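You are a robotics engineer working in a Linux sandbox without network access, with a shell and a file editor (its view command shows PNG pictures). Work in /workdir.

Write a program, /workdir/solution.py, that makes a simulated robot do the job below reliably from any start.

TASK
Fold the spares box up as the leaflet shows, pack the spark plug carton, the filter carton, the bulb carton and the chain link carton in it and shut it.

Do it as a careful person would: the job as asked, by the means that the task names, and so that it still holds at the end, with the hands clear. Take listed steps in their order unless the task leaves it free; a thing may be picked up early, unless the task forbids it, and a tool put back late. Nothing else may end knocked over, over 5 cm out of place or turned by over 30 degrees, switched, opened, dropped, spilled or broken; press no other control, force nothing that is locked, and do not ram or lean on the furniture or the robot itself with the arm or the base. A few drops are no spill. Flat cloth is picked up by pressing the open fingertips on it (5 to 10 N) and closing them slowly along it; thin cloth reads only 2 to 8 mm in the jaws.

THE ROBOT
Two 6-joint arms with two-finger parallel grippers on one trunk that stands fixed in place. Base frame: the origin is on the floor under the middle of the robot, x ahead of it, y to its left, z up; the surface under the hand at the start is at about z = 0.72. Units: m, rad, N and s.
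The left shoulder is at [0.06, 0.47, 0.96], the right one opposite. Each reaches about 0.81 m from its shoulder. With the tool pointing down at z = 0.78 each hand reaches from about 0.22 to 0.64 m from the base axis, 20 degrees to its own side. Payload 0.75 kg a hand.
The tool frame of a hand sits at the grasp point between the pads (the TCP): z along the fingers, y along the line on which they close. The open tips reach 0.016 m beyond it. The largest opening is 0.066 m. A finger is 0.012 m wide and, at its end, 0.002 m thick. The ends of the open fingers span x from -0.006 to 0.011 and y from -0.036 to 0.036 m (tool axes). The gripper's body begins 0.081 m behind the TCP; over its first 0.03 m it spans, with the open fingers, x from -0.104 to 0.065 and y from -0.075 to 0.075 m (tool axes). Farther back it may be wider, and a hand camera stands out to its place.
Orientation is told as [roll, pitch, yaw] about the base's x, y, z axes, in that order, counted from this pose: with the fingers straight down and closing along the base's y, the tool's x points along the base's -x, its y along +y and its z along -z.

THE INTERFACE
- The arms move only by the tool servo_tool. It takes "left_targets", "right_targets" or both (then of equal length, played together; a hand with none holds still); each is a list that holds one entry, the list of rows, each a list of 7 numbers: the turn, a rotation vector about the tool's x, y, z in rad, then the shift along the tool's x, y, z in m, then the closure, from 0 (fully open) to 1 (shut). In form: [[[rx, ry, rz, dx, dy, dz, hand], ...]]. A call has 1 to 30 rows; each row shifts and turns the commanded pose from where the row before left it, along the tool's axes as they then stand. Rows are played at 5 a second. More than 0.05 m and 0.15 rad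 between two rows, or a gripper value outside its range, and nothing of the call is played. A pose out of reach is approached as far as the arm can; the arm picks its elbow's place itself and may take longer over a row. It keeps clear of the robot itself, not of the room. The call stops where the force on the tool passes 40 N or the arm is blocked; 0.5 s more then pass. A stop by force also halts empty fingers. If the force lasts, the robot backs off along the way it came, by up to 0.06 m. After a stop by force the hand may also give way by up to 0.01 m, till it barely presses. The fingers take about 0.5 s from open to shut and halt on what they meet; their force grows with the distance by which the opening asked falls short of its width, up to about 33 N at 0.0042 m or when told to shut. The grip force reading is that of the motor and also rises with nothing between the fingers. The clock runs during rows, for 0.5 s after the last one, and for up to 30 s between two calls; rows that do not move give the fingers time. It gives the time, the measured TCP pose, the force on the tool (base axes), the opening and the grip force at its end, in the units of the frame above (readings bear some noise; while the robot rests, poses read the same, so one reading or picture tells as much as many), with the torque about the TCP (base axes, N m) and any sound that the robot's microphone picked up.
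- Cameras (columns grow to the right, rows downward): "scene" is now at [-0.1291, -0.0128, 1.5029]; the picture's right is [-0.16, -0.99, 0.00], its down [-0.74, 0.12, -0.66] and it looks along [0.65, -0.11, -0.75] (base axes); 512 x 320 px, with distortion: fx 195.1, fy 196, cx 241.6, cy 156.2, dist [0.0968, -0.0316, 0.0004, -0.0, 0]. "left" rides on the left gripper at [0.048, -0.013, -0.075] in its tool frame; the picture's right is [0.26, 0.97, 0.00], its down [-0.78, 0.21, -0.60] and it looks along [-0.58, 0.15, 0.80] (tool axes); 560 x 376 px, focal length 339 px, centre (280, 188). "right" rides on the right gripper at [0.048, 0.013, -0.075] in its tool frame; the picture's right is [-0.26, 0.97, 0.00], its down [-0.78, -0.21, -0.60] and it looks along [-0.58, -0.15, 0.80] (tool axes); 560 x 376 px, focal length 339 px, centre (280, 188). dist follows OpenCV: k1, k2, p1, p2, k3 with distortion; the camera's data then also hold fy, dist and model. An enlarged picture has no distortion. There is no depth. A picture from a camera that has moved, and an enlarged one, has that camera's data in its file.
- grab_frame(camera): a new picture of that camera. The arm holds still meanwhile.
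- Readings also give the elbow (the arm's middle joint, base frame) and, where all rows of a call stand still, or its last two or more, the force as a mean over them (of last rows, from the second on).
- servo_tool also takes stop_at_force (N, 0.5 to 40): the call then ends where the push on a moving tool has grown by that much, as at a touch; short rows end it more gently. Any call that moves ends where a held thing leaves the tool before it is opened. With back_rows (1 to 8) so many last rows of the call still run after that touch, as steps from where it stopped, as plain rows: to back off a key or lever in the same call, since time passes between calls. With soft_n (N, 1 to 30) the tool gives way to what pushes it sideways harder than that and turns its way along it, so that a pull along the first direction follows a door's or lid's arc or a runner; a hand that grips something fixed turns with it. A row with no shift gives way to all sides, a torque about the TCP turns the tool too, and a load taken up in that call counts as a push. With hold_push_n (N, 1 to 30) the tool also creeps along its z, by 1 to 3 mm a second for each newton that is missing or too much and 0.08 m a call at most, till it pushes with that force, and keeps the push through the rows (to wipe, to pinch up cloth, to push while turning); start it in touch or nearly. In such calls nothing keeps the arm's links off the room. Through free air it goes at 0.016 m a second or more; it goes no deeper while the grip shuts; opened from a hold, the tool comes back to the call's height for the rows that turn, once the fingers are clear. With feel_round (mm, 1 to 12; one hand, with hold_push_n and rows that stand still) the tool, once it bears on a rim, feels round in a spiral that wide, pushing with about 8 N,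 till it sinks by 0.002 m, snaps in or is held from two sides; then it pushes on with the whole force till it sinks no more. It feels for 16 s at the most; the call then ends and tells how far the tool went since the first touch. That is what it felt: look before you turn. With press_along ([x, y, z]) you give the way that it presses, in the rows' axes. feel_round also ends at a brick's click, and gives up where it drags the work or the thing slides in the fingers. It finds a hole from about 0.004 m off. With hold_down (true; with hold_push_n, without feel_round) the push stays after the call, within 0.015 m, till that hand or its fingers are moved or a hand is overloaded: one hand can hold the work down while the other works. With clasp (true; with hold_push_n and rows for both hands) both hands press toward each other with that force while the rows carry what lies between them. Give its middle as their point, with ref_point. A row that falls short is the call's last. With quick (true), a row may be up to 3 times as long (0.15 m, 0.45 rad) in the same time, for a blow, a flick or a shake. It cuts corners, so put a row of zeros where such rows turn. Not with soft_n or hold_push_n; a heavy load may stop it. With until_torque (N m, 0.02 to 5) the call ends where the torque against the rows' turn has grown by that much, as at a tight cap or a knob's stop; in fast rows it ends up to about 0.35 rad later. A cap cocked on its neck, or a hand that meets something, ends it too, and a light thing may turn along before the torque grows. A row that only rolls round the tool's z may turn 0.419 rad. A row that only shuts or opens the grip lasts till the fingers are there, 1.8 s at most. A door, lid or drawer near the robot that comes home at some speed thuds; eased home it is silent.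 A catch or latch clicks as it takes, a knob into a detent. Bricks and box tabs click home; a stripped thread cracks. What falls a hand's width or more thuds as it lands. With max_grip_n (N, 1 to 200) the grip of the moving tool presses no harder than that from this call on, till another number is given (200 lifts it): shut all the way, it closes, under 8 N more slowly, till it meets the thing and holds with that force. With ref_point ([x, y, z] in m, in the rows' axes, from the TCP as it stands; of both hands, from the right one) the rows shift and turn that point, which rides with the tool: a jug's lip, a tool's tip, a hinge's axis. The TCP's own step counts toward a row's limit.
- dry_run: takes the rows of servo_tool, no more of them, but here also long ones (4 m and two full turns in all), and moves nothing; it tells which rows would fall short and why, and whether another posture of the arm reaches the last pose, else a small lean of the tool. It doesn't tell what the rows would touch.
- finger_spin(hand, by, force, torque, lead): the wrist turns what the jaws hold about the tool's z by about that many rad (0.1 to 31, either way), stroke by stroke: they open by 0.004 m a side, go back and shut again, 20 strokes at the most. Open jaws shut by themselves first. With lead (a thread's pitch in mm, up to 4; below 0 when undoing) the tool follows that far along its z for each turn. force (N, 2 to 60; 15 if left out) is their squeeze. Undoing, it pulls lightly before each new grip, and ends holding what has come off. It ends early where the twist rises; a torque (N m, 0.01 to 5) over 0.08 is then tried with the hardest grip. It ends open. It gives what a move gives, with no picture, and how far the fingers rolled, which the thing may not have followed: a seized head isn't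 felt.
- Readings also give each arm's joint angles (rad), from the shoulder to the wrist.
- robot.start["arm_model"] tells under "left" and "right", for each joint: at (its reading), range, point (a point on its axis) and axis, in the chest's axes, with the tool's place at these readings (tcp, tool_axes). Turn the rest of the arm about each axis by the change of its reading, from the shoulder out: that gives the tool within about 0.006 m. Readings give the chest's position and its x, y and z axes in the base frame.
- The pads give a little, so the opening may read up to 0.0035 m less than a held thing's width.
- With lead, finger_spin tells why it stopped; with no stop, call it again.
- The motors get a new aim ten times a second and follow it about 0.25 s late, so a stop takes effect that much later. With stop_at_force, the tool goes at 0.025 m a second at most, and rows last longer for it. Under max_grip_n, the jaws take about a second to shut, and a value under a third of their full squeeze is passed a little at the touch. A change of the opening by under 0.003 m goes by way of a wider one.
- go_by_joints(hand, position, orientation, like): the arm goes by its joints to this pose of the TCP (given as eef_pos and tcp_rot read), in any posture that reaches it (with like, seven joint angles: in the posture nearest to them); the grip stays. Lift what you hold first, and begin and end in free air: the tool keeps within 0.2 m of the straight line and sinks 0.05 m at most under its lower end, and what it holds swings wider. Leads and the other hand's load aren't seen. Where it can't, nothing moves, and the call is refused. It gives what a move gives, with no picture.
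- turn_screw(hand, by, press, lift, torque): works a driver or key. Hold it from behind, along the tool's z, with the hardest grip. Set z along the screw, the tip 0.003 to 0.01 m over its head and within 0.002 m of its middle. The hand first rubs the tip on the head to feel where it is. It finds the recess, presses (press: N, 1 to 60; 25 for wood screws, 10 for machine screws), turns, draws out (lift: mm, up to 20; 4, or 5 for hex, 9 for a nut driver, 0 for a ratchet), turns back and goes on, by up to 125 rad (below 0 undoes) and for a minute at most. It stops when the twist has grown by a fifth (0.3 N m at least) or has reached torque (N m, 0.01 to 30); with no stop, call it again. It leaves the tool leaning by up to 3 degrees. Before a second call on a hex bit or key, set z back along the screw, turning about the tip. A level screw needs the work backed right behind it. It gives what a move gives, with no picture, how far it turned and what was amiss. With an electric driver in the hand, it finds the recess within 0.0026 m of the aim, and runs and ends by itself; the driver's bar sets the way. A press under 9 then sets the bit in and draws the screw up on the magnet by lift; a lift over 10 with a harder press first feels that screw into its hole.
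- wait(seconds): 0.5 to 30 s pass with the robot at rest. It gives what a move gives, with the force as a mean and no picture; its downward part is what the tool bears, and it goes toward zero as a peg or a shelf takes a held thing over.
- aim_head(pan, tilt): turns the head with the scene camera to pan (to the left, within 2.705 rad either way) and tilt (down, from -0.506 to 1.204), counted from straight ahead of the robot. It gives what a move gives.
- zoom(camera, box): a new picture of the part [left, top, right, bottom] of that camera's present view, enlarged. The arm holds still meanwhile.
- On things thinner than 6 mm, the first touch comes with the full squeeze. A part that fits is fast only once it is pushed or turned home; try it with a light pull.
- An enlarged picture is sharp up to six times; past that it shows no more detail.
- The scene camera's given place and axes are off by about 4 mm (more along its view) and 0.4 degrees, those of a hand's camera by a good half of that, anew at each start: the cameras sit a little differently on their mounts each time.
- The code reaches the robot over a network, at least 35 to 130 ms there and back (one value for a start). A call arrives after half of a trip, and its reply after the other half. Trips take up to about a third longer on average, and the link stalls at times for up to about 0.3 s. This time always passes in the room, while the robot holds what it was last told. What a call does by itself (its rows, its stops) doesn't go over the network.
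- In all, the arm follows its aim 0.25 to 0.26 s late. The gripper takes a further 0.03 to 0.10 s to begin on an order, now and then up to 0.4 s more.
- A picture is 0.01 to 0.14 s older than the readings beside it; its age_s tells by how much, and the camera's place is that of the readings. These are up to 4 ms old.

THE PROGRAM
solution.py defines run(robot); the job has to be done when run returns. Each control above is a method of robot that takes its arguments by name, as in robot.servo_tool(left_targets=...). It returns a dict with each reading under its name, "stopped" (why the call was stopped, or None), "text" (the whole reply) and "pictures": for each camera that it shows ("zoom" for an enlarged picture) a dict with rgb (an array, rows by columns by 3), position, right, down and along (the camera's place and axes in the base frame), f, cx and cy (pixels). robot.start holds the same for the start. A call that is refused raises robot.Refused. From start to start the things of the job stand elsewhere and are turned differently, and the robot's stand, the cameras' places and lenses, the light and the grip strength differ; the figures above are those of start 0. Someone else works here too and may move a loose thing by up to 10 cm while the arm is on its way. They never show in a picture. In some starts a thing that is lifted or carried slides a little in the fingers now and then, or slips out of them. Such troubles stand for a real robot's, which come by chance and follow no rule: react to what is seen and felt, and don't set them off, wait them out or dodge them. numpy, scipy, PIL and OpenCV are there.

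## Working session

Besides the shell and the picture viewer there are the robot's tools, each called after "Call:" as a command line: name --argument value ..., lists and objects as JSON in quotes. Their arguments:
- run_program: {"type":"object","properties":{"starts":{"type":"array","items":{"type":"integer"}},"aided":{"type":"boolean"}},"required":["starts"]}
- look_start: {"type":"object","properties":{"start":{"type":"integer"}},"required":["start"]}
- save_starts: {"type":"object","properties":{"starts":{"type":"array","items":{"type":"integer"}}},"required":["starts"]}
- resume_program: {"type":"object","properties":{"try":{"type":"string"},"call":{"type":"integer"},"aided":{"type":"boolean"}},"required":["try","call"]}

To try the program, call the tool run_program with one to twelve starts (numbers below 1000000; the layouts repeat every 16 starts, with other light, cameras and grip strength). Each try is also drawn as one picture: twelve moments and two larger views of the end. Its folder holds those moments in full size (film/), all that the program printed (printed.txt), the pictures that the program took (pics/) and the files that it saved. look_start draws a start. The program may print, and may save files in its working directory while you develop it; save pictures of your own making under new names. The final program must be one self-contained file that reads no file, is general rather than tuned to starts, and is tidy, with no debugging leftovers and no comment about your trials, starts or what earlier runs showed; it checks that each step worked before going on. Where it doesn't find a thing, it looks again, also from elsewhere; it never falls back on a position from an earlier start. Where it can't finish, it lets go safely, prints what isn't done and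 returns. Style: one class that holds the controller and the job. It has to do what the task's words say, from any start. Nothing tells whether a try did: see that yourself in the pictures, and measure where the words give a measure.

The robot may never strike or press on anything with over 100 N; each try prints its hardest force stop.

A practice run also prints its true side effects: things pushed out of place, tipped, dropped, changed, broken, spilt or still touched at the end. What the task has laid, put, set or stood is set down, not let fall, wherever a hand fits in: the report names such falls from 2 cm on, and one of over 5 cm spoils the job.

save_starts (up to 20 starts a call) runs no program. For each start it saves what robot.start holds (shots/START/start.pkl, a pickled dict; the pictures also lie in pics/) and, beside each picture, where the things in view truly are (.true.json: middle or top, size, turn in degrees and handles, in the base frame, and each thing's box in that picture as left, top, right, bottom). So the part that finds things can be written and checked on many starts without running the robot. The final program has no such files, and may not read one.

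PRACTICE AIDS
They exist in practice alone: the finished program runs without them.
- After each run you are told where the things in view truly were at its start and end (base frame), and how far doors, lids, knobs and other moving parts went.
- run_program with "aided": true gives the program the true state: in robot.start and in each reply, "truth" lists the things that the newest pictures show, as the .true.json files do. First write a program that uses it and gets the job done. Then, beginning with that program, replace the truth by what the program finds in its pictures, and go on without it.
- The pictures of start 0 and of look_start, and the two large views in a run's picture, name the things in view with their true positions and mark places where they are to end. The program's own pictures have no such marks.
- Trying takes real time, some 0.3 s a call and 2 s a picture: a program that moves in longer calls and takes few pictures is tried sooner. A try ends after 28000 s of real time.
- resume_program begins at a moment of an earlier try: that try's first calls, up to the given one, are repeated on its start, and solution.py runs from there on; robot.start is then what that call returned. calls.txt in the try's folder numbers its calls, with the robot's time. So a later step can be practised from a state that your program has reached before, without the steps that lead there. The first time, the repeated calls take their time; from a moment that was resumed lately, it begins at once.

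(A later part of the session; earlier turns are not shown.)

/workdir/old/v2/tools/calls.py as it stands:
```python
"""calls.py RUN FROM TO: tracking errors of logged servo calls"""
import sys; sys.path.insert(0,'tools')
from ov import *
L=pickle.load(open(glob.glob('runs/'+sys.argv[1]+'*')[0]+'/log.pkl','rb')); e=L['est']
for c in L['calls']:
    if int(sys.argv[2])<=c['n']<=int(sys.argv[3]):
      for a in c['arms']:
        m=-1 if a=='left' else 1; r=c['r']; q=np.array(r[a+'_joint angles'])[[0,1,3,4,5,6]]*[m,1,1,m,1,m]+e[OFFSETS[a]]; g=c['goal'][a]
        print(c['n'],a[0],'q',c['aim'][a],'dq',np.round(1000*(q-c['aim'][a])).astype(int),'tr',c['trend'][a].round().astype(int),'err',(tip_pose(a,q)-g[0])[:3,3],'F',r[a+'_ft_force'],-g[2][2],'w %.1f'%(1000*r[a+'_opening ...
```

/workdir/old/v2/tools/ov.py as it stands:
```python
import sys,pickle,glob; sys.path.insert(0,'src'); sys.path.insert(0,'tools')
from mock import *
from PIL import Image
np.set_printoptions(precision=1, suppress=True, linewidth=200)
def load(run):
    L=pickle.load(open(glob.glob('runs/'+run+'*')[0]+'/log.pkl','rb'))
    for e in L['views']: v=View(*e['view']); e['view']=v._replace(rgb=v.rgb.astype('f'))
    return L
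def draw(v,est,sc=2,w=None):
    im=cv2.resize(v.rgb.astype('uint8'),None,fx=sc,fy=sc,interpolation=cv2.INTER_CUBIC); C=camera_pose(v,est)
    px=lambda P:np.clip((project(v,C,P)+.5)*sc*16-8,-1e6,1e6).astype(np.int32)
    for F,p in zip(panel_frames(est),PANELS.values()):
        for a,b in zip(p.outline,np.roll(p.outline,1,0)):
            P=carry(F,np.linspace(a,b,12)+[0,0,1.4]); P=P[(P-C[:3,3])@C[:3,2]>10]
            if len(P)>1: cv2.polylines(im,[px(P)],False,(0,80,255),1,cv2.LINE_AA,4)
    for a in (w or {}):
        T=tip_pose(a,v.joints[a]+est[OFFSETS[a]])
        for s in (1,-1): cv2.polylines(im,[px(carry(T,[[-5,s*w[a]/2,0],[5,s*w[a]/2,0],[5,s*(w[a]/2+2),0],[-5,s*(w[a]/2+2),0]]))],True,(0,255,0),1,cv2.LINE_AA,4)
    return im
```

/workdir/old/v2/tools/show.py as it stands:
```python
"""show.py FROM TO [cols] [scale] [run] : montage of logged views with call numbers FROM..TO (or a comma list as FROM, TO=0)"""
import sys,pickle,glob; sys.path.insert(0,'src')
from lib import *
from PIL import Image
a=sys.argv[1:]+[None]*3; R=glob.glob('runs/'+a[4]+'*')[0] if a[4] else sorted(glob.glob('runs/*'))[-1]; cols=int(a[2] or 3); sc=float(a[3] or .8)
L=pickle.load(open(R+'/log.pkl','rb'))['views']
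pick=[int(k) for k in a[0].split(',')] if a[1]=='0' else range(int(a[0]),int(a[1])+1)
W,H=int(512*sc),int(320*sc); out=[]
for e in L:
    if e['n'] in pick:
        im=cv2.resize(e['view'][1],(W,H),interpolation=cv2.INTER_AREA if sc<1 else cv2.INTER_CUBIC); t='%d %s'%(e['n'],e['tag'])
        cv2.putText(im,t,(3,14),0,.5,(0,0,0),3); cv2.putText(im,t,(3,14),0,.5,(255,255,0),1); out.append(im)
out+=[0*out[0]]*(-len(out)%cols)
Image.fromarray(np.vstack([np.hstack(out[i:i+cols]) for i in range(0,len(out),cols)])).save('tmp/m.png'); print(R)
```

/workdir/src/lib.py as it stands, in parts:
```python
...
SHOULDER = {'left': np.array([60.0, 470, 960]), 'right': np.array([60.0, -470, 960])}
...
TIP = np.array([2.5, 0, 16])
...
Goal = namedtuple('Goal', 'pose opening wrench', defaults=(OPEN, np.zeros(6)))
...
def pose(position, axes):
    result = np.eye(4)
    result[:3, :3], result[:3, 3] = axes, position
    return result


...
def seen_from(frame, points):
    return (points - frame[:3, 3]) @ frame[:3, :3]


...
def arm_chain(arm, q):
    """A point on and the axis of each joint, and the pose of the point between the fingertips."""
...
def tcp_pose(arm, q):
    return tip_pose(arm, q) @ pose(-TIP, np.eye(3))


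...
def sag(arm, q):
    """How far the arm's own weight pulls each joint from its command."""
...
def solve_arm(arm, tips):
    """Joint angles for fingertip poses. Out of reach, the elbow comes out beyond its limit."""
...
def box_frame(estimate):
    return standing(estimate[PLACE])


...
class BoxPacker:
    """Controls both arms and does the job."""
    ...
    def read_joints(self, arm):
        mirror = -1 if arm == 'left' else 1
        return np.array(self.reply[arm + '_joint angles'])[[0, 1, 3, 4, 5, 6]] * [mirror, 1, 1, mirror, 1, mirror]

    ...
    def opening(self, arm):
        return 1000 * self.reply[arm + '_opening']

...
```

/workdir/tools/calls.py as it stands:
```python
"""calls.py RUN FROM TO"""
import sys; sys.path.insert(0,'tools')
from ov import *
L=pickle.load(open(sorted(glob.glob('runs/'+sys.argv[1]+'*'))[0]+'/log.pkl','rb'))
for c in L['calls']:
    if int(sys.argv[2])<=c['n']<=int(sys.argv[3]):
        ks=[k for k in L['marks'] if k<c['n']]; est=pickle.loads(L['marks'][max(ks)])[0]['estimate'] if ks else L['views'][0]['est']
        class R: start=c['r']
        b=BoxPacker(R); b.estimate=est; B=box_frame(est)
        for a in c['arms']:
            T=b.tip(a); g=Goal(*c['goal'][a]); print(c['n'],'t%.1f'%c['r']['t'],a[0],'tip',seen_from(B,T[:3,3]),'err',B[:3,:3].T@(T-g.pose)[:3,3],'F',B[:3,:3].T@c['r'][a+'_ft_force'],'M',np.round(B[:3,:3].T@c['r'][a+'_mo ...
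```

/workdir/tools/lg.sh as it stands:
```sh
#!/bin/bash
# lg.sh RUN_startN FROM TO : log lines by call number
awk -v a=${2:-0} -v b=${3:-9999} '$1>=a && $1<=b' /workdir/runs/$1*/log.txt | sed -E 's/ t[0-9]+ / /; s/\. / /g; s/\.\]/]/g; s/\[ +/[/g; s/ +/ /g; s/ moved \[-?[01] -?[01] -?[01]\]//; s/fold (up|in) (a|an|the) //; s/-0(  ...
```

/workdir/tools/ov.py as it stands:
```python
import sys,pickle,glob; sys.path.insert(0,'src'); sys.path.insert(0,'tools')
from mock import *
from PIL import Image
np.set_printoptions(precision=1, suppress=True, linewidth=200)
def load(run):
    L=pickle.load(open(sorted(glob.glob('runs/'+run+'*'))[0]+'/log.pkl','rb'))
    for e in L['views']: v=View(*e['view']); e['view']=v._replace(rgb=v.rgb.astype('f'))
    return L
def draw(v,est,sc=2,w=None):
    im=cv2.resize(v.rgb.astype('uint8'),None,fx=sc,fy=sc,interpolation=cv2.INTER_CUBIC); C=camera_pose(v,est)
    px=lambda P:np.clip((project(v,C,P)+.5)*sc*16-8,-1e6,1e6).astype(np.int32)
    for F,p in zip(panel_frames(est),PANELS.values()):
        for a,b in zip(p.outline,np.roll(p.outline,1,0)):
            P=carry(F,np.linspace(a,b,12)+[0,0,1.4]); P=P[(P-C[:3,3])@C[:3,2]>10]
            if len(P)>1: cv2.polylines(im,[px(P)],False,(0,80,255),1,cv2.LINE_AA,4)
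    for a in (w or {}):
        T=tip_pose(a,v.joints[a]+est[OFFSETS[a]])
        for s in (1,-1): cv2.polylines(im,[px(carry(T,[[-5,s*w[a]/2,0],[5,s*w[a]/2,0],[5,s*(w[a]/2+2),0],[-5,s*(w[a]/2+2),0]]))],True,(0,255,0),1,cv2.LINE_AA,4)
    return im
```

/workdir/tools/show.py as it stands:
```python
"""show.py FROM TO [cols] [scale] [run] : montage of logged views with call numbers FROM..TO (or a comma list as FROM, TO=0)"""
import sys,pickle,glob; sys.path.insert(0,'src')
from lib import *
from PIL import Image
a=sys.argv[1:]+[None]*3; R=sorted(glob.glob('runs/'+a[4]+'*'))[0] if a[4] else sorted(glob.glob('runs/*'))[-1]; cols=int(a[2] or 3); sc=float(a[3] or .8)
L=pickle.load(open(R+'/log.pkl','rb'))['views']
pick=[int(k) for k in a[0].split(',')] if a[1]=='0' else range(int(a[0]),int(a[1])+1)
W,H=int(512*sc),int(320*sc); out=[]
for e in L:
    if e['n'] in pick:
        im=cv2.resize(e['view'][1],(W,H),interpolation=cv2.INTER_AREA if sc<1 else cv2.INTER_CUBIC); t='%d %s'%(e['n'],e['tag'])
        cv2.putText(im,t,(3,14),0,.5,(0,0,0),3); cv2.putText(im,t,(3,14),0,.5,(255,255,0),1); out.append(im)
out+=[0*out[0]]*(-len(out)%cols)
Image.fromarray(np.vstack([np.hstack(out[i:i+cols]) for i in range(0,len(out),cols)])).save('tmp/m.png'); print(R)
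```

```bash
cd /workdir && cat > tmp/q.py <<'E'
import sys; sys.path.insert(0,'tools')
from ov import *
np.set_printoptions(precision=1,suppress=True,linewidth=200)
for R_ in sorted(glob.glob('runs/060*'))+sorted(glob.glob('runs/059*')):
    L=pickle.load(open(R_+'/log.pkl','rb')); D=[];T=[];TR=[];W=[]
    for c in L['calls']:
        if c['arms']!=['right'] or c['r']['stopped']: continue
        class R: start=c['r']
        b=BoxPacker(R); q=b.read_joints('right'); qs=solve_arm('right',c['sent']['right']@pose(TIP,np.eye(3)))
        d=qs-q+sag('right',q); w=np.r_[c['r']['right_ft_force'],1000*np.array(c['r']['right_moment'])]
        pts,ax,tip=arm_chain('right',q); tcp=tcp_pose('right',q); J=np.vstack([np.cross(ax,tcp[:3,3]-pts).T,ax.T])
        D.append(d*1000);T.append(-J.T@w/1000);TR.append(c['trend']['right']);W.append(c['goal']['right'][2][2])
        if R_.endswith('46') and c['n'] in (109,110,201,202,220,221,229,263,272): print(c['n'],'d',d*1000,'tau',T[-1],'trend',TR[-1])
    D,T,TR,W=map(np.array,(D,T,TR,W)); out=[]
    for j in (0,1,2,4):
        A=np.c_[D[:,j],np.ones(len(D))]; k=np.linalg.lstsq(A,T[:,j],rcond=None)[0]; f=(W==0)&(abs(TR[:,j])>.99)
        out.append('j%d K%.0f off%.1f res%.2f | db %.1f fr %.2f'%(j,k[0]*1000,-k[1]/k[0],np.std(A@k-T[:,j]),np.median(D[f,j]*TR[f,j]),np.median(T[f,j]*TR[f,j])))
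    print(R_[5:],' ;  '.join(out))
E
python tmp/q.py
```

```text
060_start33 j0 K45 off-1.5 res0.35 | db 4.9 fr 0.18 ;  j1 K95 off2.7 res1.44 | db 11.0 fr 0.78 ;  j2 K129 off-4.0 res0.93 | db 10.1 fr 1.46 ;  j4 K18 off14.9 res1.04 | db 2.8 fr -0.11
060_start35 j0 K35 off1.0 res0.36 | db 4.5 fr 0.11 ;  j1 K92 off2.9 res1.44 | db 10.4 fr 0.68 ;  j2 K116 off1.4 res1.04 | db 8.2 fr 1.17 ;  j4 K29 off7.5 res1.06 | db 1.6 fr -0.01
060_start37 j0 K57 off-0.6 res0.37 | db 4.9 fr 0.16 ;  j1 K109 off-1.4 res1.39 | db 10.5 fr 0.77 ;  j2 K126 off-1.6 res0.91 | db 8.7 fr 1.10 ;  j4 K23 off10.0 res0.93 | db 2.5 fr -0.08
060_start38 j0 K37 off1.7 res0.37 | db 3.6 fr 0.13 ;  j1 K93 off-4.8 res1.51 | db 10.2 fr 0.41 ;  j2 K98 off10.4 res1.54 | db 6.2 fr 1.63 ;  j4 K37 off6.7 res1.21 | db 2.8 fr -0.01
060_start39 j0 K36 off-2.3 res0.25 | db 3.1 fr 0.25 ;  j1 K101 off-3.6 res1.25 | db 12.3 fr 0.92 ;  j2 K146 off3.8 res0.75 | db 8.3 fr 0.96 ;  j4 K17 off-4.4 res0.69 | db 1.0 fr 0.02
060_start42 j0 K30 off1.7 res0.37 | db 3.2 fr 0.09 ;  j1 K84 off-1.5 res1.37 | db 13.1 fr 0.75 ;  j2 K112 off0.7 res0.96 | db 5.4 fr 0.95 ;  j4 K23 off4.2 res0.95 | db 1.2 fr 0.09
060_start44 j0 K24 off0.3 res0.42 | db 3.5 fr 0.12 ;  j1 K98 off0.3 res1.42 | db 10.3 fr 0.67 ;  j2 K104 off3.8 res1.16 | db 8.5 fr 1.29 ;  j4 K21 off12.4 res1.05 | db 2.6 fr -0.04
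109 d [ 1.5 33.  15.9 16.4 -5.6  8.3] tau [ 0.3  6.   2.2  0.8 -0.5  0.3] trend [ 1.   1.  -0.3  0.1 -1.   1. ]
110 d [ 2.9 29.8  9.2 10.8  3.3  7.9] tau [ 0.2  4.8  1.5  0.7 -0.3  0.2] trend [ 1.   0.7 -1.   1.   1.   1. ]
201 d [ 4.  10.4 -5.3 -2.7 -3.   9.6] tau [ 0.3  1.  -0.6  0.1 -0.7  0.1] trend [ 1.   1.   0.1 -1.  -1.   1. ]
202 d [-0.3  9.2  3.3 18.8 -4.8 -9.9] tau [ 0.1  2.1  1.8  0.4  0.1 -0. ] trend [-1. -1.  1.  1. -1. -1.]
220 d [-6.9 11.9 -6.3  0.2 -5.4 -0.3] tau [-0.4  0.5 -0.7 -0.1 -0.6 -0.1] trend [-1.   1.   0.1  1.  -1.  -1. ]
221 d [-10.1   6.6  -5.9 -15.9  -7.2  14.5] tau [-1.   0.5 -0.3 -0.2 -0.6  0. ] trend [ 1. -1. -1. -1. -1.  1.]
229 d [-10.1  11.3   2.6  -7.   -4.7   6.4] tau [-0.5  1.2  0.9 -0.2 -0.   0. ] trend [ 1. -1.  1. -1. -1.  1.]
263 d [-8.2  6.9  3.7 -3.4 -9.7  2.8] tau [ 0.   1.2  0.4  0.  -0.3  0.1] trend [ 1. -1.  1. -1. -1.  1.]
272 d [ -8.4   8.7   1.5 -11.1 -11.6   5.3] tau [-0.2  2.1  0.9 -0.3 -0.4 -0. ] trend [ 1. -1.  1. -1. -1.  1.]
060_start46 j0 K43 off-3.0 res0.34 | db 3.5 fr 0.15 ;  j1 K112 off1.5 res1.45 | db 11.2 fr 0.82 ;  j2 K114 off-2.7 res0.93 | db 7.7 fr 0.89 ;  j4 K37 off3.6 res1.00 | db 2.7 fr 0.15
059_start16 j0 K41 off-1.4 res0.37 | db 2.9 fr 0.02 ;  j1 K119 off-1.3 res1.62 | db 11.7 fr 0.57 ;  j2 K110 off-1.1 res1.28 | db 6.8 fr 1.08 ;  j4 K47 off3.6 res1.09 | db 2.4 fr -0.02
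059_start19 j0 K47 off-1.6 res0.40 | db 5.1 fr 0.19 ;  j1 K76 off2.5 res1.30 | db 12.0 fr 0.87 ;  j2 K138 off-0.4 res0.90 | db 8.0 fr 1.32 ;  j4 K32 off11.8 res0.99 | db 2.3 fr -0.08
059_start22 j0 K46 off2.0 res0.43 | db 4.3 fr 0.05 ;  j1 K125 off-3.7 res1.71 | db 10.4 fr 0.19 ;  j2 K108 off7.2 res1.40 | db 5.2 fr 1.53 ;  j4 K33 off6.9 res1.19 | db 2.8 fr -0.17
059_start25 j0 K48 off0.6 res0.34 | db 3.6 fr 0.14 ;  j1 K125 off-1.1 res1.51 | db 9.9 fr 0.81 ;  j2 K138 off-0.9 res1.00 | db 8.7 fr 1.25 ;  j4 K37 off7.0 res1.02 | db 2.2 fr -0.20
059_start28 j0 K35 off1.6 res0.39 | db 3.6 fr 0.08 ;  j1 K83 off0.9 res1.38 | db 10.8 fr 0.57 ;  j2 K84 off8.2 res1.37 | db 7.3 fr 1.33 ;  j4 K18 off16.8 res1.09 | db 2.9 fr -0.11
059_start29 j0 K43 off0.4 res0.35 | db 5.1 fr 0.16 ;  j1 K105 off0.9 res1.46 | db 11.0 fr 0.67 ;  j2 K157 off1.9 res0.96 | db 8.5 fr 1.36 ;  j4 K1 off370.9 res1.07 | db 2.2 fr -0.18
```

```bash
cd /workdir && cat > tools/press.py <<'E'
"""press.py RUNS: force read at the end of pressing calls, by tag and commanded press"""
import sys; sys.path.insert(0,'tools')
from ov import *
from collections import defaultdict
S=defaultdict(list)
for pat in sys.argv[1:]:
  for R_ in sorted(glob.glob('runs/'+pat+'*')):
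    for c in pickle.load(open(R_+'/log.pkl','rb'))['calls']:
        a=c['arms'][0]; g=c['goal'][a]; p=-g[2][2]
        if p>0.5: S[c['tag'],round(p),round(g[1])].append(c['r'][a+'_ft_force'][2])
for k,v in sorted(S.items()):
    if len(v)>3: print(k,len(v),np.percentile(v,[0,10,50,90,100]).round(0))
E
python tools/press.py 059 060; for s in 39 42 44; do tools/lg.sh 060_start$s 0 125; done
```

```text
('crease the back wall', 4, 0) 13 [ 2.  2.  3. 10. 10.]
('crease the back wall', 7, 0) 13 [-1. -0.  3.  4.  5.]
('fold in a wing', 22, 20) 40 [ 1.  1.  4. 10. 14.]
('fold in an ear', 24, 4) 56 [ 1.  9. 16. 22. 25.]
('fold in an ear', 24, 66) 52 [14. 17. 20. 23. 26.]
('fold the inner wall over', 3, 0) 11 [3. 3. 6. 7. 8.]
('fold the inner wall over', 5, 0) 11 [ 9. 10. 12. 13. 15.]
('fold the inner wall over', 9, 64) 11 [-2. -2. -1.  0.  3.]
('fold the inner wall over', 12, 44) 11 [ 7. 10. 14. 19. 20.]
('fold the inner wall over', 14, 0) 11 [14. 14. 16. 18. 20.]
('fold up a side', 3, 0) 19 [-4. -4. 13. 19. 24.]
('fold up a side', 5, 0) 14 [ 6.  8. 11. 16. 16.]
('fold up a wing', 9, 18) 6 [1. 1. 1. 2. 2.]
('fold up a wing', 9, 21) 16 [-4. -4.  2.  6.  7.]
('fold up the tuck', 3, 0) 4 [2. 2. 3. 5. 5.]
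('fold up the tuck', 5, 0) 7 [ 6.  6.  8.  9. 10.]
('move', 10, 66) 26 [ 0.  1. 12. 22. 23.]
('raise a side', 10, 34) 33 [ 2.  8. 14. 17. 20.]
('raise a side', 18, 34) 51 [-0.  1.  7. 16. 25.]
('raise a side', 19, 60) 51 [ 7.  7. 12. 22. 29.]
('raise a wing', 5, 0) 15 [ 3.  6. 11. 19. 30.]
('raise the back wall', 2, 0) 11 [2. 2. 4. 7. 8.]
('raise the back wall', 5, 0) 11 [ 5.  6.  8. 15. 16.]
('raise the front wall', 2, 0) 37 [1. 2. 4. 5. 5.]
('raise the front wall', 5, 0) 37 [2. 2. 3. 7. 8.]
('shut the lid', 4, 60) 8 [ 3.  3.  4.  8. 18.]
5 blank 0.52 [359.5 -177.1 166 ]
39 cal True [-0.9 -2.6 -0.2] 0.33 0.39
48 FAILED raise a side [34.6]
51 raise a side [34.6] [350 -182 166] moved [-12 4 0] | q679 [0 0 0] 
58 FAILED raise a side [34.6]
61 raise a side [34.6] [341 -179 166] moved [-9 3 0] | q699 [0 0 0] 
68 FAILED raise a side [35.3]
71 raise a side [35.3] [329 -176 166] moved [-12 3 0] | q611 [0 1 0] 
78 FAILED raise a side [33.4]
81 raise a side [33.4] [322 -173 165] moved [-7 2 -1] | q674 [1 0 0] 
88 FAILED raise a side [34.6]
91 raise a side [34.6] [311 -170 165] moved [-12 3 0] | q614 [1 1 0] 
5 blank 0.37 [308.5 -105.1 152 ]
36 cal True [-2.1 -0.5 -0.2] 0.36 0.60
47 move [65.9] [332 -142 147] moved [-12 34 -6] | q739 [0 0 0] 
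54 FAILED raise a side [36.7]
57 raise a side [36.7] [326 -138 147] moved [-6 4 0] | q720 [0 0 0] 
66 move [65.9] [342 -153 144] moved [-20 23 -3] | q729 [0 0 0] 
76 raise a side [41.4] [343 -153 145] s-21 | q722 [0 0 0] 
85 side [3.4, 2.1] [349 -152 145] moved [6 1 0] s-82 | q692 [0 0 0] 
94 move [1.9] [419 -248 109] moved [3 0 0] | q724 [0 0 1] 
101 FAILED raise a side [35.5]
104 raise a side [35.5] [424 -258 110] moved [5 -10 0] | q690 [-1 0 0] 
114 raise a side [40.9] [426 -255 110] moved [3 3 0] s+23 | q695 [0 1 0] 
123 side [2.5, 1.9] [426 -252 110] moved [0 2 0] s+82 | q617 [-1 1 0] 
5 blank 0.36 [296.5 -204.1 122 ]
37 cal True [-3.4 -2.3 -0.7] 0.42 0.79
48 move [65.9] [353 -264 113] moved [9 38 -8] | q673 [-1 -1 0] 
53 STOP row 3 (right hand): the force on the tool passed 
55 FAILED raise a side [39.0]
59 raise a side [39.0] [346 -255 113] moved [-6 10 0] | q733 [0 0 0] 
69 raise a side [41.0] [345 -253 112] moved [-1 2 -1] s-24 | q676 [1 1 0] 
78 side [1.9, 1.9] [343 -254 113] moved [-3 -2 1] s-82 | q594 [0 1 0] 
87 move [1.9] [380 -375 103] | q596 [-2 1 1] 
94 FAILED raise a side [35.5]
97 raise a side [35.5] [382 -384 103] moved [4 -10 -1] | q614 [-2 1 0] 
107 raise a side [41.3] [382 -381 102] moved [2 2 -1] s+23 | q578 [-2 0 0] 
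117 side [2.9, 1.9] [386 -377 102] moved [6 4 0] s+82 | q600 [-2 0 0] 
```

```bash
cd /workdir && cat > tools/pry.py <<'E'
import sys; sys.path.insert(0,'tools')
from ov import *
np.set_printoptions(precision=1,suppress=True,linewidth=200)
for pat in sys.argv[1:]:
  for R_ in sorted(glob.glob('runs/'+pat+'*')):
    L=pickle.load(open(R_+'/log.pkl','rb')); C=L['calls']
    for i,c in enumerate(C[:-1]):
        g=Goal(*c['goal']['right'])
        if c['tag']=='raise a side' and g.opening==60 and g.wrench[2]<-10 and C[i+1]['goal']['right'][1]<40:
            ks=[k for k in L['marks'] if k<c['n']]; est=pickle.loads(L['marks'][max(ks)])[0]['estimate'] if ks else [v for v in L['views'] if v['n']<c['n']][-1]['est']
            B=box_frame(est); out=[]
            for d in (c,C[i+1]):
                class R: start=d['r']
                b=BoxPacker(R); b.estimate=est; T=b.tip('right'); w=b.opening('right'); p=seen_from(B,np.array([T[:3,3]+s*w/2*T[:3,1] for s in (1,-1)])); s=np.sign(p[0,0]); p[:,0]=p[:,0]*s-86.6; p=p[np.argsort(p[:,0])]
                F=B[:3,:3].T@d['r']['right_ft_force']*[s,1,1]
                out.append('in(%.1f %.1f) out(%.1f %.1f) F%s tr%s w%.1f'%(*p[0,[0,2]],*p[1,[0,2]],F.round().astype(int),d['trend']['right'][1:3].round().astype(int),w))
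            print(R_[5:8],R_[14:],c['n'],'r%.0f'%np.linalg.norm(T[:2,3]-SHOULDER['right'][:2]),' -> '.join(out),'OK' if w>39.3 else 'MISS')
E
python tools/pry.py 059 060 | sed -E 's/\[ +/[/g; s/ +/ /g'
```

```text
059 16 40 r501 in(-10.8 2.4) out(49.4 0.3) F[4 -1 13] tr[-1 1] w60.3 -> in(2.8 2.2) out(40.8 0.5) F[-11 8 17] tr[1 -1] w38.1 MISS
059 16 50 r499 in(-11.4 2.3) out(48.5 0.9) F[4 -3 11] tr[-1 1] w59.9 -> in(0.5 1.3) out(41.8 -0.2) F[-8 6 14] tr[1 -1] w41.4 OK
059 16 89 r367 in(-4.0 2.3) out(55.1 0.2) F[5 5 23] tr[1 1] w59.1 -> in(2.2 2.7) out(42.7 1.2) F[-2 2 16] tr[1 1] w40.5 OK
059 19 51 r269 in(-13.6 1.7) out(46.6 -0.5) F[0 0 22] tr[1 1] w60.3 -> in(-0.3 0.5) out(41.0 -0.9) F[-4 -2 9] tr[0 1] w41.4 OK
059 19 93 r362 in(-11.1 2.2) out(48.7 0.4) F[2 -1 10] tr[-1 1] w59.8 -> in(-2.1 1.1) out(39.2 -0.7) F[-9 6 18] tr[1 -1] w41.4 OK
059 22 51 r437 in(-8.1 3.3) out(51.9 1.7) F[3 -3 11] tr[-1 1] w60.0 -> in(2.6 2.0) out(44.0 0.5) F[-6 7 18] tr[1 -1] w41.4 OK
059 22 79 r334 in(-8.4 2.6) out(50.8 0.6) F[5 4 18] tr[1 -1] w59.3 -> in(2.6 2.3) out(39.3 0.8) F[-2 -4 8] tr[0 1] w36.8 MISS
059 22 88 r335 in(-6.3 2.5) out(52.8 0.5) F[5 4 19] tr[1 -1] w59.1 -> in(2.2 2.5) out(39.0 1.1) F[-3 -4 9] tr[0 1] w36.8 MISS
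059 22 97 r335 in(-8.0 2.4) out(51.0 0.5) F[5 6 19] tr[1 -1] w59.1 -> in(-1.1 2.3) out(39.8 0.7) F[-3 -3 12] tr[0 1] w40.9 OK
059 25 38 r351 in(-9.7 2.7) out(50.3 0.9) F[4 -4 10] tr[-1 1] w60.0 -> in(2.1 1.3) out(43.5 -0.1) F[-4 5 15] tr[1 -1] w41.4 OK
059 25 57 r327 in(-9.1 2.9) out(50.6 0.9) F[3 -2 12] tr[-1 1] w59.7 -> in(2.4 3.2) out(39.6 1.9) F[-3 3 12] tr[0 -1] w37.2 MISS
059 25 67 r324 in(-9.3 3.0) out(50.4 0.9) F[2 1 8] tr[-1 1] w59.7 -> in(4.5 2.6) out(40.6 1.3) F[-3 4 11] tr[0 -1] w36.1 MISS
059 25 76 r324 in(-13.5 3.1) out(46.5 1.2) F[1 -2 13] tr[0 1] w60.0 -> in(2.8 3.2) out(39.6 1.9) F[-2 3 11] tr[0 -1] w36.9 MISS
059 25 85 r323 in(-11.6 2.8) out(48.4 0.5) F[2 -1 14] tr[0 1] w60.0 -> in(-1.6 2.7) out(39.4 1.0) F[-5 5 16] tr[0 -1] w41.0 OK
059 25 97 r322 in(-10.2 2.9) out(49.7 0.9) F[2 -1 14] tr[0 1] w60.0 -> in(0.7 1.5) out(42.0 -0.1) F[-3 4 10] tr[0 -1] w41.4 OK
059 28 51 r259 in(-13.1 3.0) out(47.3 0.6) F[1 -2 14] tr[0 1] w60.5 -> in(0.5 1.6) out(41.9 0.2) F[-3 4 8] tr[0 -1] w41.4 OK
059 28 79 r296 in(-9.7 3.1) out(50.1 1.6) F[3 -1 9] tr[-1 1] w59.8 -> in(-1.5 1.7) out(39.5 0.1) F[-9 7 25] tr[1 -1] w41.1 OK
059 29 41 r311 in(-6.1 1.2) out(53.3 -0.8) F[4 -1 19] tr[1 1] w59.4 -> in(4.9 1.3) out(42.3 -0.1) F[0 0 11] tr[1 1] w37.5 MISS
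059 29 51 r311 in(-6.0 1.6) out(53.4 -0.5) F[5 1 19] tr[1 1] w59.4 -> in(4.5 1.1) out(42.6 -0.3) F[-1 -1 15] tr[0 1] w38.1 MISS
059 29 61 r311 in(-5.7 1.2) out(53.1 -0.7) F[5 4 18] tr[1 0] w58.8 -> in(4.5 1.7) out(42.3 0.3) F[0 2 9] tr[0 0] w37.8 MISS
059 29 71 r313 in(-12.9 1.6) out(47.2 -0.4) F[0 3 11] tr[1 -1] w60.2 -> in(0.3 -0.0) out(41.7 -1.3) F[-3 -2 4] tr[0 0] w41.4 OK
059 29 110 r378 in(-13.3 1.9) out(46.8 -0.3) F[2 -3 8] tr[-1 1] w60.2 -> in(-2.9 0.4) out(38.4 -1.3) F[-8 7 15] tr[1 -1] w41.4 OK
060 33 42 r235 in(-5.2 3.1) out(53.1 0.9) F[11 3 29] tr[1 1] w58.4 -> in(3.2 1.0) out(44.6 0.8) F[1 -2 1] tr[-1 1] w41.4 OK
060 33 70 r329 in(-9.7 2.9) out(50.0 0.7) F[4 -2 10] tr[-1 1] w59.8 -> in(2.6 1.7) out(44.0 1.5) F[1 -3 2] tr[-1 1] w41.4 OK
060 35 52 r274 in(-5.5 2.7) out(53.0 0.4) F[7 1 22] tr[1 1] w58.6 -> in(6.1 2.8) out(41.2 2.7) F[0 -1 3] tr[-1 1] w35.1 MISS
060 35 62 r272 in(-14.3 2.7) out(45.7 1.1) F[0 1 19] tr[1 1] w60.1 -> in(2.1 1.4) out(43.7 1.8) F[-1 -3 0] tr[-1 1] w41.6 OK
060 35 90 r352 in(-10.7 2.9) out(49.5 1.0) F[3 -1 10] tr[-1 1] w60.3 -> in(2.2 1.9) out(43.8 1.6) F[-1 2 2] tr[-1 1] w41.6 OK
060 37 50 r290 in(-8.7 2.2) out(50.7 0.1) F[6 1 20] tr[1 1] w59.4 -> in(3.8 2.9) out(40.3 2.8) F[-1 -3 5] tr[-1 1] w36.5 MISS
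060 37 60 r290 in(-16.5 2.2) out(43.8 0.5) F[-1 1 19] tr[1 1] w60.3 -> in(2.1 2.3) out(36.8 2.6) F[-2 -2 6] tr[-1 1] w34.7 MISS
060 37 70 r290 in(-4.9 2.6) out(55.7 -0.5) F[7 5 24] tr[1 -1] w60.7 -> in(7.6 2.6) out(43.5 1.9) F[1 -1 4] tr[-1 0] w35.9 MISS
060 37 80 r295 in(-7.3 1.6) out(51.7 1.0) F[7 6 23] tr[1 -1] w59.0 -> in(0.3 2.8) out(41.2 2.6) F[-1 -1 2] tr[0 -1] w40.9 OK
060 37 91 r292 in(-8.2 2.2) out(50.8 0.1) F[4 4 17] tr[1 -1] w59.0 -> in(3.7 1.0) out(45.1 1.0) F[-1 -2 0] tr[-1 -1] w41.4 OK
060 37 110 r383 in(-13.8 1.1) out(46.2 -1.3) F[3 0 7] tr[-1 1] w60.1 -> in(0.8 -0.2) out(42.2 -0.6) F[1 0 1] tr[-1 1] w41.4 OK
060 38 51 r424 in(-7.6 2.5) out(52.2 0.7) F[4 -3 9] tr[-1 1] w59.8 -> in(-0.5 0.9) out(40.8 0.6) F[-1 0 4] tr[-1 1] w41.3 OK
060 38 79 r333 in(-10.5 2.0) out(48.8 -0.3) F[3 4 17] tr[1 0] w59.3 -> in(6.1 2.4) out(39.9 2.2) F[0 -3 1] tr[-1 0] w33.8 MISS
060 38 89 r333 in(-9.8 2.0) out(49.7 0.7) F[4 5 17] tr[1 -1] w59.5 -> in(-0.6 -0.1) out(40.7 0.2) F[-2 -4 1] tr[-1 -1] w41.3 OK
060 39 45 r422 in(-12.6 1.5) out(47.4 -0.4) F[2 0 11] tr[-1 1] w60.0 -> in(3.6 1.9) out(38.1 1.6) F[0 0 8] tr[-1 0] w34.6 MISS
060 39 55 r413 in(-12.9 2.2) out(46.8 1.1) F[0 1 7] tr[-1 1] w59.7 -> in(5.0 1.9) out(39.6 2.2) F[-1 0 6] tr[-1 0] w34.6 MISS
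060 39 65 r405 in(-11.3 1.6) out(48.3 -1.1) F[3 -1 7] tr[-1 1] w59.7 -> in(2.5 1.6) out(37.8 0.7) F[0 0 10] tr[-1 0] w35.3 MISS
060 39 75 r399 in(-11.9 2.2) out(48.1 1.8) F[3 -1 9] tr[-1 1] w60.0 -> in(5.7 1.3) out(39.1 2.1) F[0 0 1] tr[-1 1] w33.4 MISS
060 39 85 r392 in(-11.4 1.8) out(48.5 -0.2) F[3 -2 9] tr[-1 1] w60.0 -> in(4.2 2.4) out(38.8 2.0) F[-1 1 7] tr[-1 1] w34.6 MISS
060 42 51 r369 in(-11.8 1.2) out(48.0 -1.0) F[3 -3 7] tr[-1 1] w59.8 -> in(0.6 1.3) out(37.3 0.9) F[-3 0 6] tr[-1 1] w36.7 MISS
060 42 70 r365 in(-12.4 1.2) out(47.4 0.2) F[2 -3 8] tr[-1 1] w59.8 -> in(1.2 -0.0) out(42.6 0.4) F[1 -1 0] tr[-1 1] w41.4 OK
060 42 98 r379 in(-13.8 1.1) out(46.5 -1.1) F[1 -1 9] tr[-1 1] w60.3 -> in(2.0 0.8) out(37.5 0.5) F[-2 0 5] tr[-1 1] w35.5 MISS
060 42 108 r373 in(-14.2 1.1) out(45.5 -0.0) F[3 -3 7] tr[-1 1] w59.8 -> in(-3.0 1.3) out(37.9 1.8) F[-1 -1 6] tr[-1 1] w40.9 OK
060 44 52 r267 in(-14.9 2.5) out(45.6 -0.0) F[0 -1 13] tr[0 1] w60.5 -> in(-0.2 3.1) out(38.8 1.9) F[0 2 1] tr[-1 1] w39.0 MISS
060 44 63 r264 in(-13.5 2.7) out(46.7 1.3) F[2 0 17] tr[0 1] w60.2 -> in(0.6 2.7) out(41.6 3.3) F[-1 -2 9] tr[-1 1] w41.0 OK
060 44 91 r276 in(-11.3 2.7) out(48.4 0.7) F[4 -1 12] tr[-1 1] w59.8 -> in(2.5 3.0) out(38.0 2.8) F[-3 -1 7] tr[-1 1] w35.5 MISS
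060 44 101 r271 in(-9.9 2.8) out(49.3 1.7) F[4 1 12] tr[-1 1] w59.2 -> in(1.1 1.2) out(42.4 1.8) F[0 -1 5] tr[-1 1] w41.3 OK
060 46 44 r421 in(-10.6 1.7) out(49.1 -0.2) F[4 -3 7] tr[-1 1] w59.8 -> in(-1.1 1.6) out(39.8 1.1) F[1 0 7] tr[-1 1] w40.9 OK
060 46 81 r361 in(-9.4 1.1) out(50.1 -0.9) F[3 -1 7] tr[-1 1] w59.6 -> in(4.1 0.3) out(45.5 0.1) F[0 1 1] tr[-1 1] w41.4 OK
```

```bash
cd /workdir
for s in 16 25 28 29; do echo == $s; tools/lg.sh 059_start$s 0 9999 170 | tail -24 | grep -E "peek|err|shut" | cut -c1-130; done; python tools/calls.py 060_start44 464 480
```

```text
== 16
331 l err [0.6 -2.2 -2.3] rot [0.1 -0.4 -0.1] F [3.8 -4.8 4 ] w 0.0 g 17
332 peek [-0.3 0.8] 
333 r err [6.3 -1.8 -2.5] rot [0.2 -0.6 -0.1] F [1.6 1.7 3.1] w 66.0 g 0
334 peek [-0.3 0.8] 
335 r err [1.1 -1.3 0 ] rot [0.2 -0.1 -0.1] F [4 3.5 3.6] w 66.0 g 0
336 peek [0.5 -5.3] bac90 lid7
337 r err [-0.9 -2.1 1.8] rot [-0.8 -0.1 -0.4] F [3.6 3 4.2] w 66.0 g 0
338 peek [-0.5 -5.2] bac90 lid53 be+90 be-90
340 l err [0 1.2 -1.2] rot [-0.1 -0.3 0.1] F [-4.3 8.8 -1.8] w 54.1 g 0
341 peek [-0.5 -5.2] bac90 lid55 be+90 be-90
342 l err [-4.6 -2.8 1.3] rot [-0.3 -0.4 0.2] F [5.4 -12.4 4.6] w 31.8 g 1
343 peek [-1.3 -1.2] bac84 lid70 tuc92 be+89 be-89
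344 l err [-6.1 -1.5 0.5] rot [-0.1 -0.2 0.2] F [-0.7 -2.4 4.1] w 36.5 g 2
345 peek [-2.3 -0.2] bac87 lid87 tuc94 be+89 be-89
346 l err [0.7 0 -1.3] rot [-0.1 -0.5 0.1] F [-0.4 2.3 4 ] w 60.6 g 1
347 peek [-2.3 -1.2] bac87 lid91 tuc88 be+89 be-89
348 r err [0.8 -2.7 0.8] rot [-0.1 -0.1 -0.4] F [0.2 -0.1 -4.4] w 66.0 g 0
349 peek [-2.4 -2.2] lid92 tuc87
350 l err [0.8 -0.5 -2.1] rot [-0.3 -0.4 0.3] F [0.2 -0.9 -3.6] w 60.4 g 0
351 peek [-2.4 -2.2] lid93 tuc87
353 l err [-2 1 1.6] rot [-0.1 0 0.2] F [-6.3 1.1 1.5] w 66.0 g 0
354 r err [2.1 -1.7 -0.8] rot [-0.5 -0.1 -0.2] F [5.7 4.1 -3.2] w 66.0 g 0
356 shut the lid [] [332 -73 181] moved [2 2 -1] bac87 lid93 tuc87 be+89 be-89 | q775 [0 -1 0] tuc-16 w+12 be--5
== 25
354 l err [-0.4 -0.4 -0.6] rot [-0.5 -0.2 0 ] F [2.5 -4.9 3.1] w 0.0 g 22
355 peek [-0.1 0.1] 
356 r err [2 0.1 -1.3] rot [-0.1 -0.4 -0.3] F [-1.6 0.6 2 ] w 65.4 g 0
357 peek [-0.1 0.1] w-91
358 r err [-0.6 1.1 -1.7] rot [0.1 -0.3 -0.2] F [4.2 2.8 1.8] w 65.4 g 0
359 peek [0.5 -7 ] bac89 lid7 w-91
360 r err [-3 -0.5 0.7] rot [-0.8 -0.1 -0.6] F [4.4 3.4 5.7] w 65.7 g 1
361 peek [0.5 -7 ] bac90 lid53 be+90 be-90
363 l err [0.2 0.3 -4.4] rot [-0.5 0 -0.1] F [-4.4 10.4 -2.4] w 54.0 g 0
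364 peek [-0.5 -6.9] bac90 lid54 be+90 be-90 w-91
365 l err [-2.8 -1.8 0 ] rot [-0.5 0 0.1] F [2.9 -11.3 3.8] w 31.9 g 1
366 peek [-2.2 -1.8] bac84 lid70 tuc89 be+89 be-89 w-91
367 l err [-1.3 -1.3 -2.7] rot [-0.5 0.2 -0.1] F [-3.3 5.9 -1 ] w 35.7 g 1
368 peek [-2.1 -0.8] bac86 lid83 tuc92 be+89 be-89
369 l err [-0.3 -2 -2.8] rot [-0.5 -0.2 0 ] F [0.6 -0.6 3.1] w 59.7 g 1
370 peek [-3.3 -3.7] bac88 lid92 tuc87 be+90 be-89
371 r err [-2.1 0.1 -0.4] rot [-0.3 0 -0.3] F [0 -0.3 -3.7] w 65.4 g 0
372 peek [-3.3 -3.7] lid94 tuc86 w-91
373 l err [-1 -0.7 -4.4] rot [-0.8 -0.2 -0.1] F [-0.5 -0.2 -3.7] w 59.7 g 0
374 peek [-3.3 -3.7] lid94 tuc86 w-91
376 l err [-0.6 1.6 2.4] rot [-0.4 0.4 -0.4] F [-4.4 1.7 1.6] w 66.1 g 0
377 r err [-0.2 1.3 -1.4] rot [-0.4 -0.3 -0.4] F [7 4.3 -3.3] w 65.4 g 0
379 shut the lid [] [332 -95 184] moved [3 4 0] bac88 lid94 tuc86 be+90 be-89 | q813 [-1 -1 -1] tuc-14 be+-6 w+-14 be--5
== 28
403 l err [-1.1 -1.1 0 ] rot [0 0 0.2] F [4 -4.7 3 ] w 0.0 g 25
404 peek [1.6 0.1] 
405 r err [-2.3 1.4 1.3] rot [0.1 0.2 0 ] F [-2.5 0.8 2.7] w 65.8 g 0
406 peek [1.6 0.1] 
407 r err [-1.5 1.9 0.6] rot [-0.2 -0.4 -0.3] F [3.4 3.2 3.5] w 65.8 g 0
408 peek [0.5 -3.9] bac90 lid7
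409 r err [-3.9 0 4.2] rot [-0.6 0 -0.3] F [4.4 3.4 4 ] w 66.0 g 0
410 peek [0.5 -3.9] bac90 lid52 be+90 be-90
412 l err [-0.2 2.4 -4.7] rot [-0.1 -0.3 0.1] F [-5.7 9.7 -1.2] w 54.1 g 0
413 peek [0.5 -3.9] bac90 lid53 be+90 be-90
414 l err [-5 -1.8 -0.8] rot [0 0 0.1] F [4.6 -9.1 2.8] w 31.9 g 1
415 peek [-1.4 -1.9] bac87 lid61 tuc107 be+89 be-89
416 l err [-3.6 -2.8 -2.5] rot [0 0.2 0.1] F [-0.6 0.9 1 ] w 39.4 g 0
417 peek [-1.4 -1.9] bac87 lid81 tuc98 be+89 be-89
418 l err [-0.3 -0.5 -2.3] rot [-0.2 -0.1 -0.2] F [-1 0.7 2.9] w 60.1 g 0
419 peek [-1.5 -4.9] bac88 lid91 tuc88 be+91 be-90
420 r err [-3.4 0.4 1.3] rot [-0.3 -0.3 -0.4] F [1 0.2 -4 ] w 65.8 g 0
421 peek [-1.5 -4.9] lid93 tuc87
422 l err [-1.8 -0.9 -3.5] rot [0 -0.1 0.2] F [-0.8 -0.2 -3.4] w 59.8 g 0
423 peek [-1.5 -4.9] lid93 tuc87
425 l err [-1.6 -1 0.3] rot [0 0.2 -0.2] F [-5.4 1.6 1.3] w 66.0 g 0
427 r err [-2.2 0.6 1.7] rot [-0.3 -0.1 -0.1] F [7.9 5.2 -3.4] w 65.8 g 0
429 shut the lid [] [345 -79 180] moved [1 5 0] bac88 lid93 tuc87 be+90 be-90 | q783 [1 -1 1] tuc-17 be+-6 w+-9 be--6
== 29
396 l err [-0.6 -0.7 1 ] rot [0 -0.2 0 ] F [3.1 -4.3 3 ] w 0.0 g 19
397 peek [0.2 0.6] 
398 r err [-0.3 0.4 -2.1] rot [0.1 0 -0.3] F [2.7 0.5 3.6] w 66.1 g 0
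399 peek [0.2 0.6] 
400 r err [-1.8 1.3 -1.5] rot [0.2 -0.2 -0.4] F [5.6 4.4 3.2] w 66.1 g 0
401 peek [0.9 -3.5] bac90 lid7
402 r err [-2.9 -1.4 1.7] rot [-0.6 -0.1 -0.8] F [4 1.7 4.4] w 66.1 g 0
403 peek [0.9 -3.5] bac90 lid54 be+90 be-90
405 l err [1 0.3 -1.1] rot [0 -0.4 -0.2] F [-4.3 9.5 -1.6] w 54.0 g 0
406 peek [-0.1 -3.4] bac90 lid55 be+90 be-90
407 l err [-3.6 -3 2.7] rot [-0.1 -0.1 0.2] F [4.8 -8.9 3.3] w 31.9 g 1
408 peek [-2 -2.3] bac84 lid68 tuc95 be+89 be-89
409 l err [-3.8 -2.8 0.4] rot [-0.1 0 0.5] F [-0.4 -1 3.2] w 36.1 g 1
410 peek [-1.9 -1.3] bac87 lid86 tuc94 be+89 be-89
411 l err [-0.7 -1.5 -0.1] rot [-0.1 -0.1 -0.2] F [-0.8 1.5 3.6] w 60.2 g 1
412 peek [-2 -2.3] bac87 lid91 tuc88 be+90 be-89
413 r err [1.2 -1.4 -1.3] rot [-0.1 -0.5 -0.3] F [0.7 -1.1 -4 ] w 66.1 g 0
414 peek [-2 -2.3] lid92 tuc88 w-98
415 l err [-1.4 -1.6 -0.5] rot [0 0 0.5] F [-0.3 0.3 -3.8] w 60.2 g 0
416 peek [-2 -2.3] lid92 tuc87 w-98
418 l err [-0.9 0.6 1.8] rot [0.3 0.4 -0.2] F [-5.1 2.2 0.2] w 66.1 g 0
419 r err [0 -0.2 -1.4] rot [-0.2 -0.4 -0.3] F [9.6 6.3 -4 ] w 66.1 g 0
421 shut the lid [] [366 -48 184] moved [2 2 0] bac87 lid92 tuc87 be+90 be-89 | q804 [0 1 -1] tuc-17 be+-6 w+-13 be--5
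465 t1462.2 l tip [  3.2 -96.4 112.8] err [3.2 0.2 1.4] F [ 4.3 -4.2  1.8] M [-0.3 -0.7  0.3] w 0.0/0 g 25 
466 t1465.7 r tip [ -4.5 309.3 115.4] err [-4.5  1.5 -1.7] F [-1.3  0.1  2.6] M [-0.6 -1.   0.4] w 65.9/66 g 0 
468 t1468.8 l tip [  3.2 -78.3  27. ] err [ 3.2 -1.7  0.6] F [ 4.4 -4.7  2.2] M [ 0.8  0.1 -0.8] w 0.0/0 g 25 
469 t1470.6 r tip [ -1.8 235.4  55.7] err [-1.8  2.4 -1.9] F [-1.3  0.8  1.7] M [-0.5 -1.   0.4] w 65.9/66 g 0 
470 t1474.0 r tip [ -1.7  79.  112. ] err [-1.7  3.1 -1.6] F [5.1 3.3 2.7] M [-1.1  0.5  1.7] w 65.9/66 g 0 
471 t1475.8 r tip [-4.1 49.3 55.5] err [-4.1 -1.  -0.3] F [3.5 3.3 4.3] M [-1.9 -0.1  0.3] w 65.9/66 g 0 
472 t1482.6 l tip [  1.2 -62.9 155.9] err [ 1.2 -0.3  0.6] F [ 2.9 -4.3 -0.1] M [-1.1 -0.3  0.1] w 26.6/26 g 0 
473 t1487.0 l tip [  1.5 -38.6 132. ] err [ 1.5 -0.9 -3.2] F [-6.3 10.6 -1.6] M [-1.3 -0.   0.5] w 53.8/54 g 0 
474 t1488.6 l tip [ -1.6 -36.2 104.8] err [-1.6 -5.1  3.4] F [  6.7 -12.5   4.3] M [-2.2 -1.1 -0.4] w 32.6/32 g 2 
475 t1490.2 l tip [ -9.1 -40.4  89.4] err [-9.1  0.9 26.9] F [ 3.2 -8.1 16.6] M [-4.6 -1.7 -0.6] w 35.8/36 g 0 
476 t1492.2 l tip [  0.4 -21.8 160.9] err [ 0.4 -1.   1.4] F [ 5.5 -8.5 -0.2] M [ 0.7  0.4 -1. ] w 54.4/54 g 0 
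477 t1493.4 l tip [ -0.1 -22.1 163.5] err [-0.1 -1.4  2. ] F [ 2.2 -3.9  0.2] M [-0.1  0.7 -0.1] w 65.9/66 g 0 
478 t1495.2 l tip [  0.6 -29.9 263.1] err [ 0.6 -1.5 -4.9] F [ 4.1 -6.  -4. ] M [ 0.4  0.3 -1.1] w 65.9/66 g 0 
479 t1496.5 r tip [-4.6 51.3 54.9] err [-4.6  1.  -2.9] F [-0.3  1.1 -4. ] M [0.4 0.7 0. ] w 65.9/66 g 0 
480 t1498.3 r tip [ -2.4  66.  157.8] err [-2.4  1.6 -2.1] F [ 1.3  0.1 -3.6] M [ 0.3  0.6 -0.4] w 65.9/66 g 0 
```

```bash
cd /workdir && tools/lg.sh 060_start37 150 400 190; tools/lg.sh 060_start44 199 262 190; python tools/show.py 216,217,233,234,237,238 0 3 1 060_start44
```

```text
154 ear [] [402 -238 100] moved [1 -6 -1] be-88 | q549 [1 1 0] 
163 ear [] [402 -233 104] moved [-1 4 4] s+76 be+86 | q587 [1 0 1] 
173 move [1.9] [365 -426 -30] moved [3 2 0] s+83 | q689 [1 1 0] fe-6
183 raise the front wall [1.9] [364 -420 -33] moved [-2 5 -3] fro48 | q726 [2 0 0] 
197 fold the inner wall over [1.9, 9.2] [365 -417 -33] moved [-1 3 0] fro90 rim75 inn104 s+89 fe+90 s-89 fe-90 | q764 [1 -1 0] 
207 crease the back wall [8.4] [366 -416 -32] moved [0 2 0] inn100 bac13 | q759 [0 0 0] be--6
217 crease the back wall [8.4] [366 -418 -32] moved [0 -2 0] bac15 | q779 [1 1 0] inn5 be--6
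227 move [1.9] [292 -463 -77] moved [2 1 0] inn104 lid3 | q496 [1 0 0] 
236 raise a wing [2.1, 1.9] [291 -466 -76] moved [-2 -3 1] lid-1 w+71 | q443 [0 1 0] 
244 wing [19.9] [288 -464 -74] moved [-3 1 2] w+89 | q462 [0 1 1] 
253 raise a wing [2.1, 1.9] [283 -463 -75] moved [-5 0 -2] inn100 w-72 | q575 [2 1 0] 
261 wing [20.2] [280 -464 -72] moved [-5 -2 3] inn104 | q487 [1 1 0] 
269 wing [19.7] [277 -470 -76] moved [-4 -7 -4] inn100 | q500 [1 1 0] 
277 wing [19.7] [276 -470 -78] moved [-2 -1 -2] w-91 | q515 [1 1 0] 
287 move [1.9] [348 -86 -150] moved [4 0 0] inn103 lid4 | q669 [1 0 0] 
297 tuck [5.0, 1.9] [350 -86 -151] rim80 inn100 lid-1 tuc66 | q737 [2 0 0] 
308 move [1.9] [420 -394 19] moved [4 -2 -1] rim76 inn103 lid4 | q772 [0 1 0] 
318 raise the back wall [8.4] [418 -393 19] moved [-2 0 0] bac37 be+87 | q661 [0 1 0] 
327 wing [18.7] [416 -383 17] moved [-2 9 -2] bac23 w-99 | q156 [12 -7 1] tuc5 w--87
331 wing [] [416 -383 17] moved [-12 7 -1] bac34 tuc39 w+93 w-96 | q282 [13 4 9] fro-21 bac-20 s+-23 fe+-91 be+6 fe--10 be--84
334 wing [] [416 -383 17] moved [-13 -4 -9] tuc63 w-101 | q421 [4 -11 0] fro-14 inn-19 bac-34 s+-10
337 BOX MOVED [1.8 1.5 -0.2]
337 FAILED fold the inner wall over []
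341 fold the inner wall over [] [441 -390 12] moved [21 4 -5] tuc75 w-87 | q463 [0 0 0] w+-11
199 crease the back wall [8.3] [436 -376 231] moved [0 2 -1] bac13 | q544 [-2 -1 0] 
208 move [1.9] [294 -423 313] moved [4 5 1] | q648 [-2 1 0] be-6
214 FAILED raise a wing [0.0]
217 raise a wing [0.0] [291 -427 315] moved [-1 -5 2] | q574 [-2 1 1] 
226 raise a wing [1.9, 1.9] [288 -431 317] moved [-1 -5 1] w+71 | q607 [-1 0 0] 
234 wing [20.2] [282 -426 322] moved [-5 5 5] | q254 [5 -8 9] be+6 w+-30
238 wing [] [282 -426 322] moved [-5 8 -9] | q484 [7 2 5] bac-7 be+10
246 wing [19.8] [281 -425 328] moved [-8 -1 1] w+95 w-9 | q297 [6 1 4] bac-6 be+12 w+-19 be--6
249 wing [] [281 -425 328] moved [-6 -1 -4] w-1 | q461 [2 4 1] bac-10 tuc36 be+8 w+-7
260 move [1.9] [587 -408 428] moved [9 2 0] tuc24 w-10 | q606 [-2 -3 0] 
runs/060_start44
```

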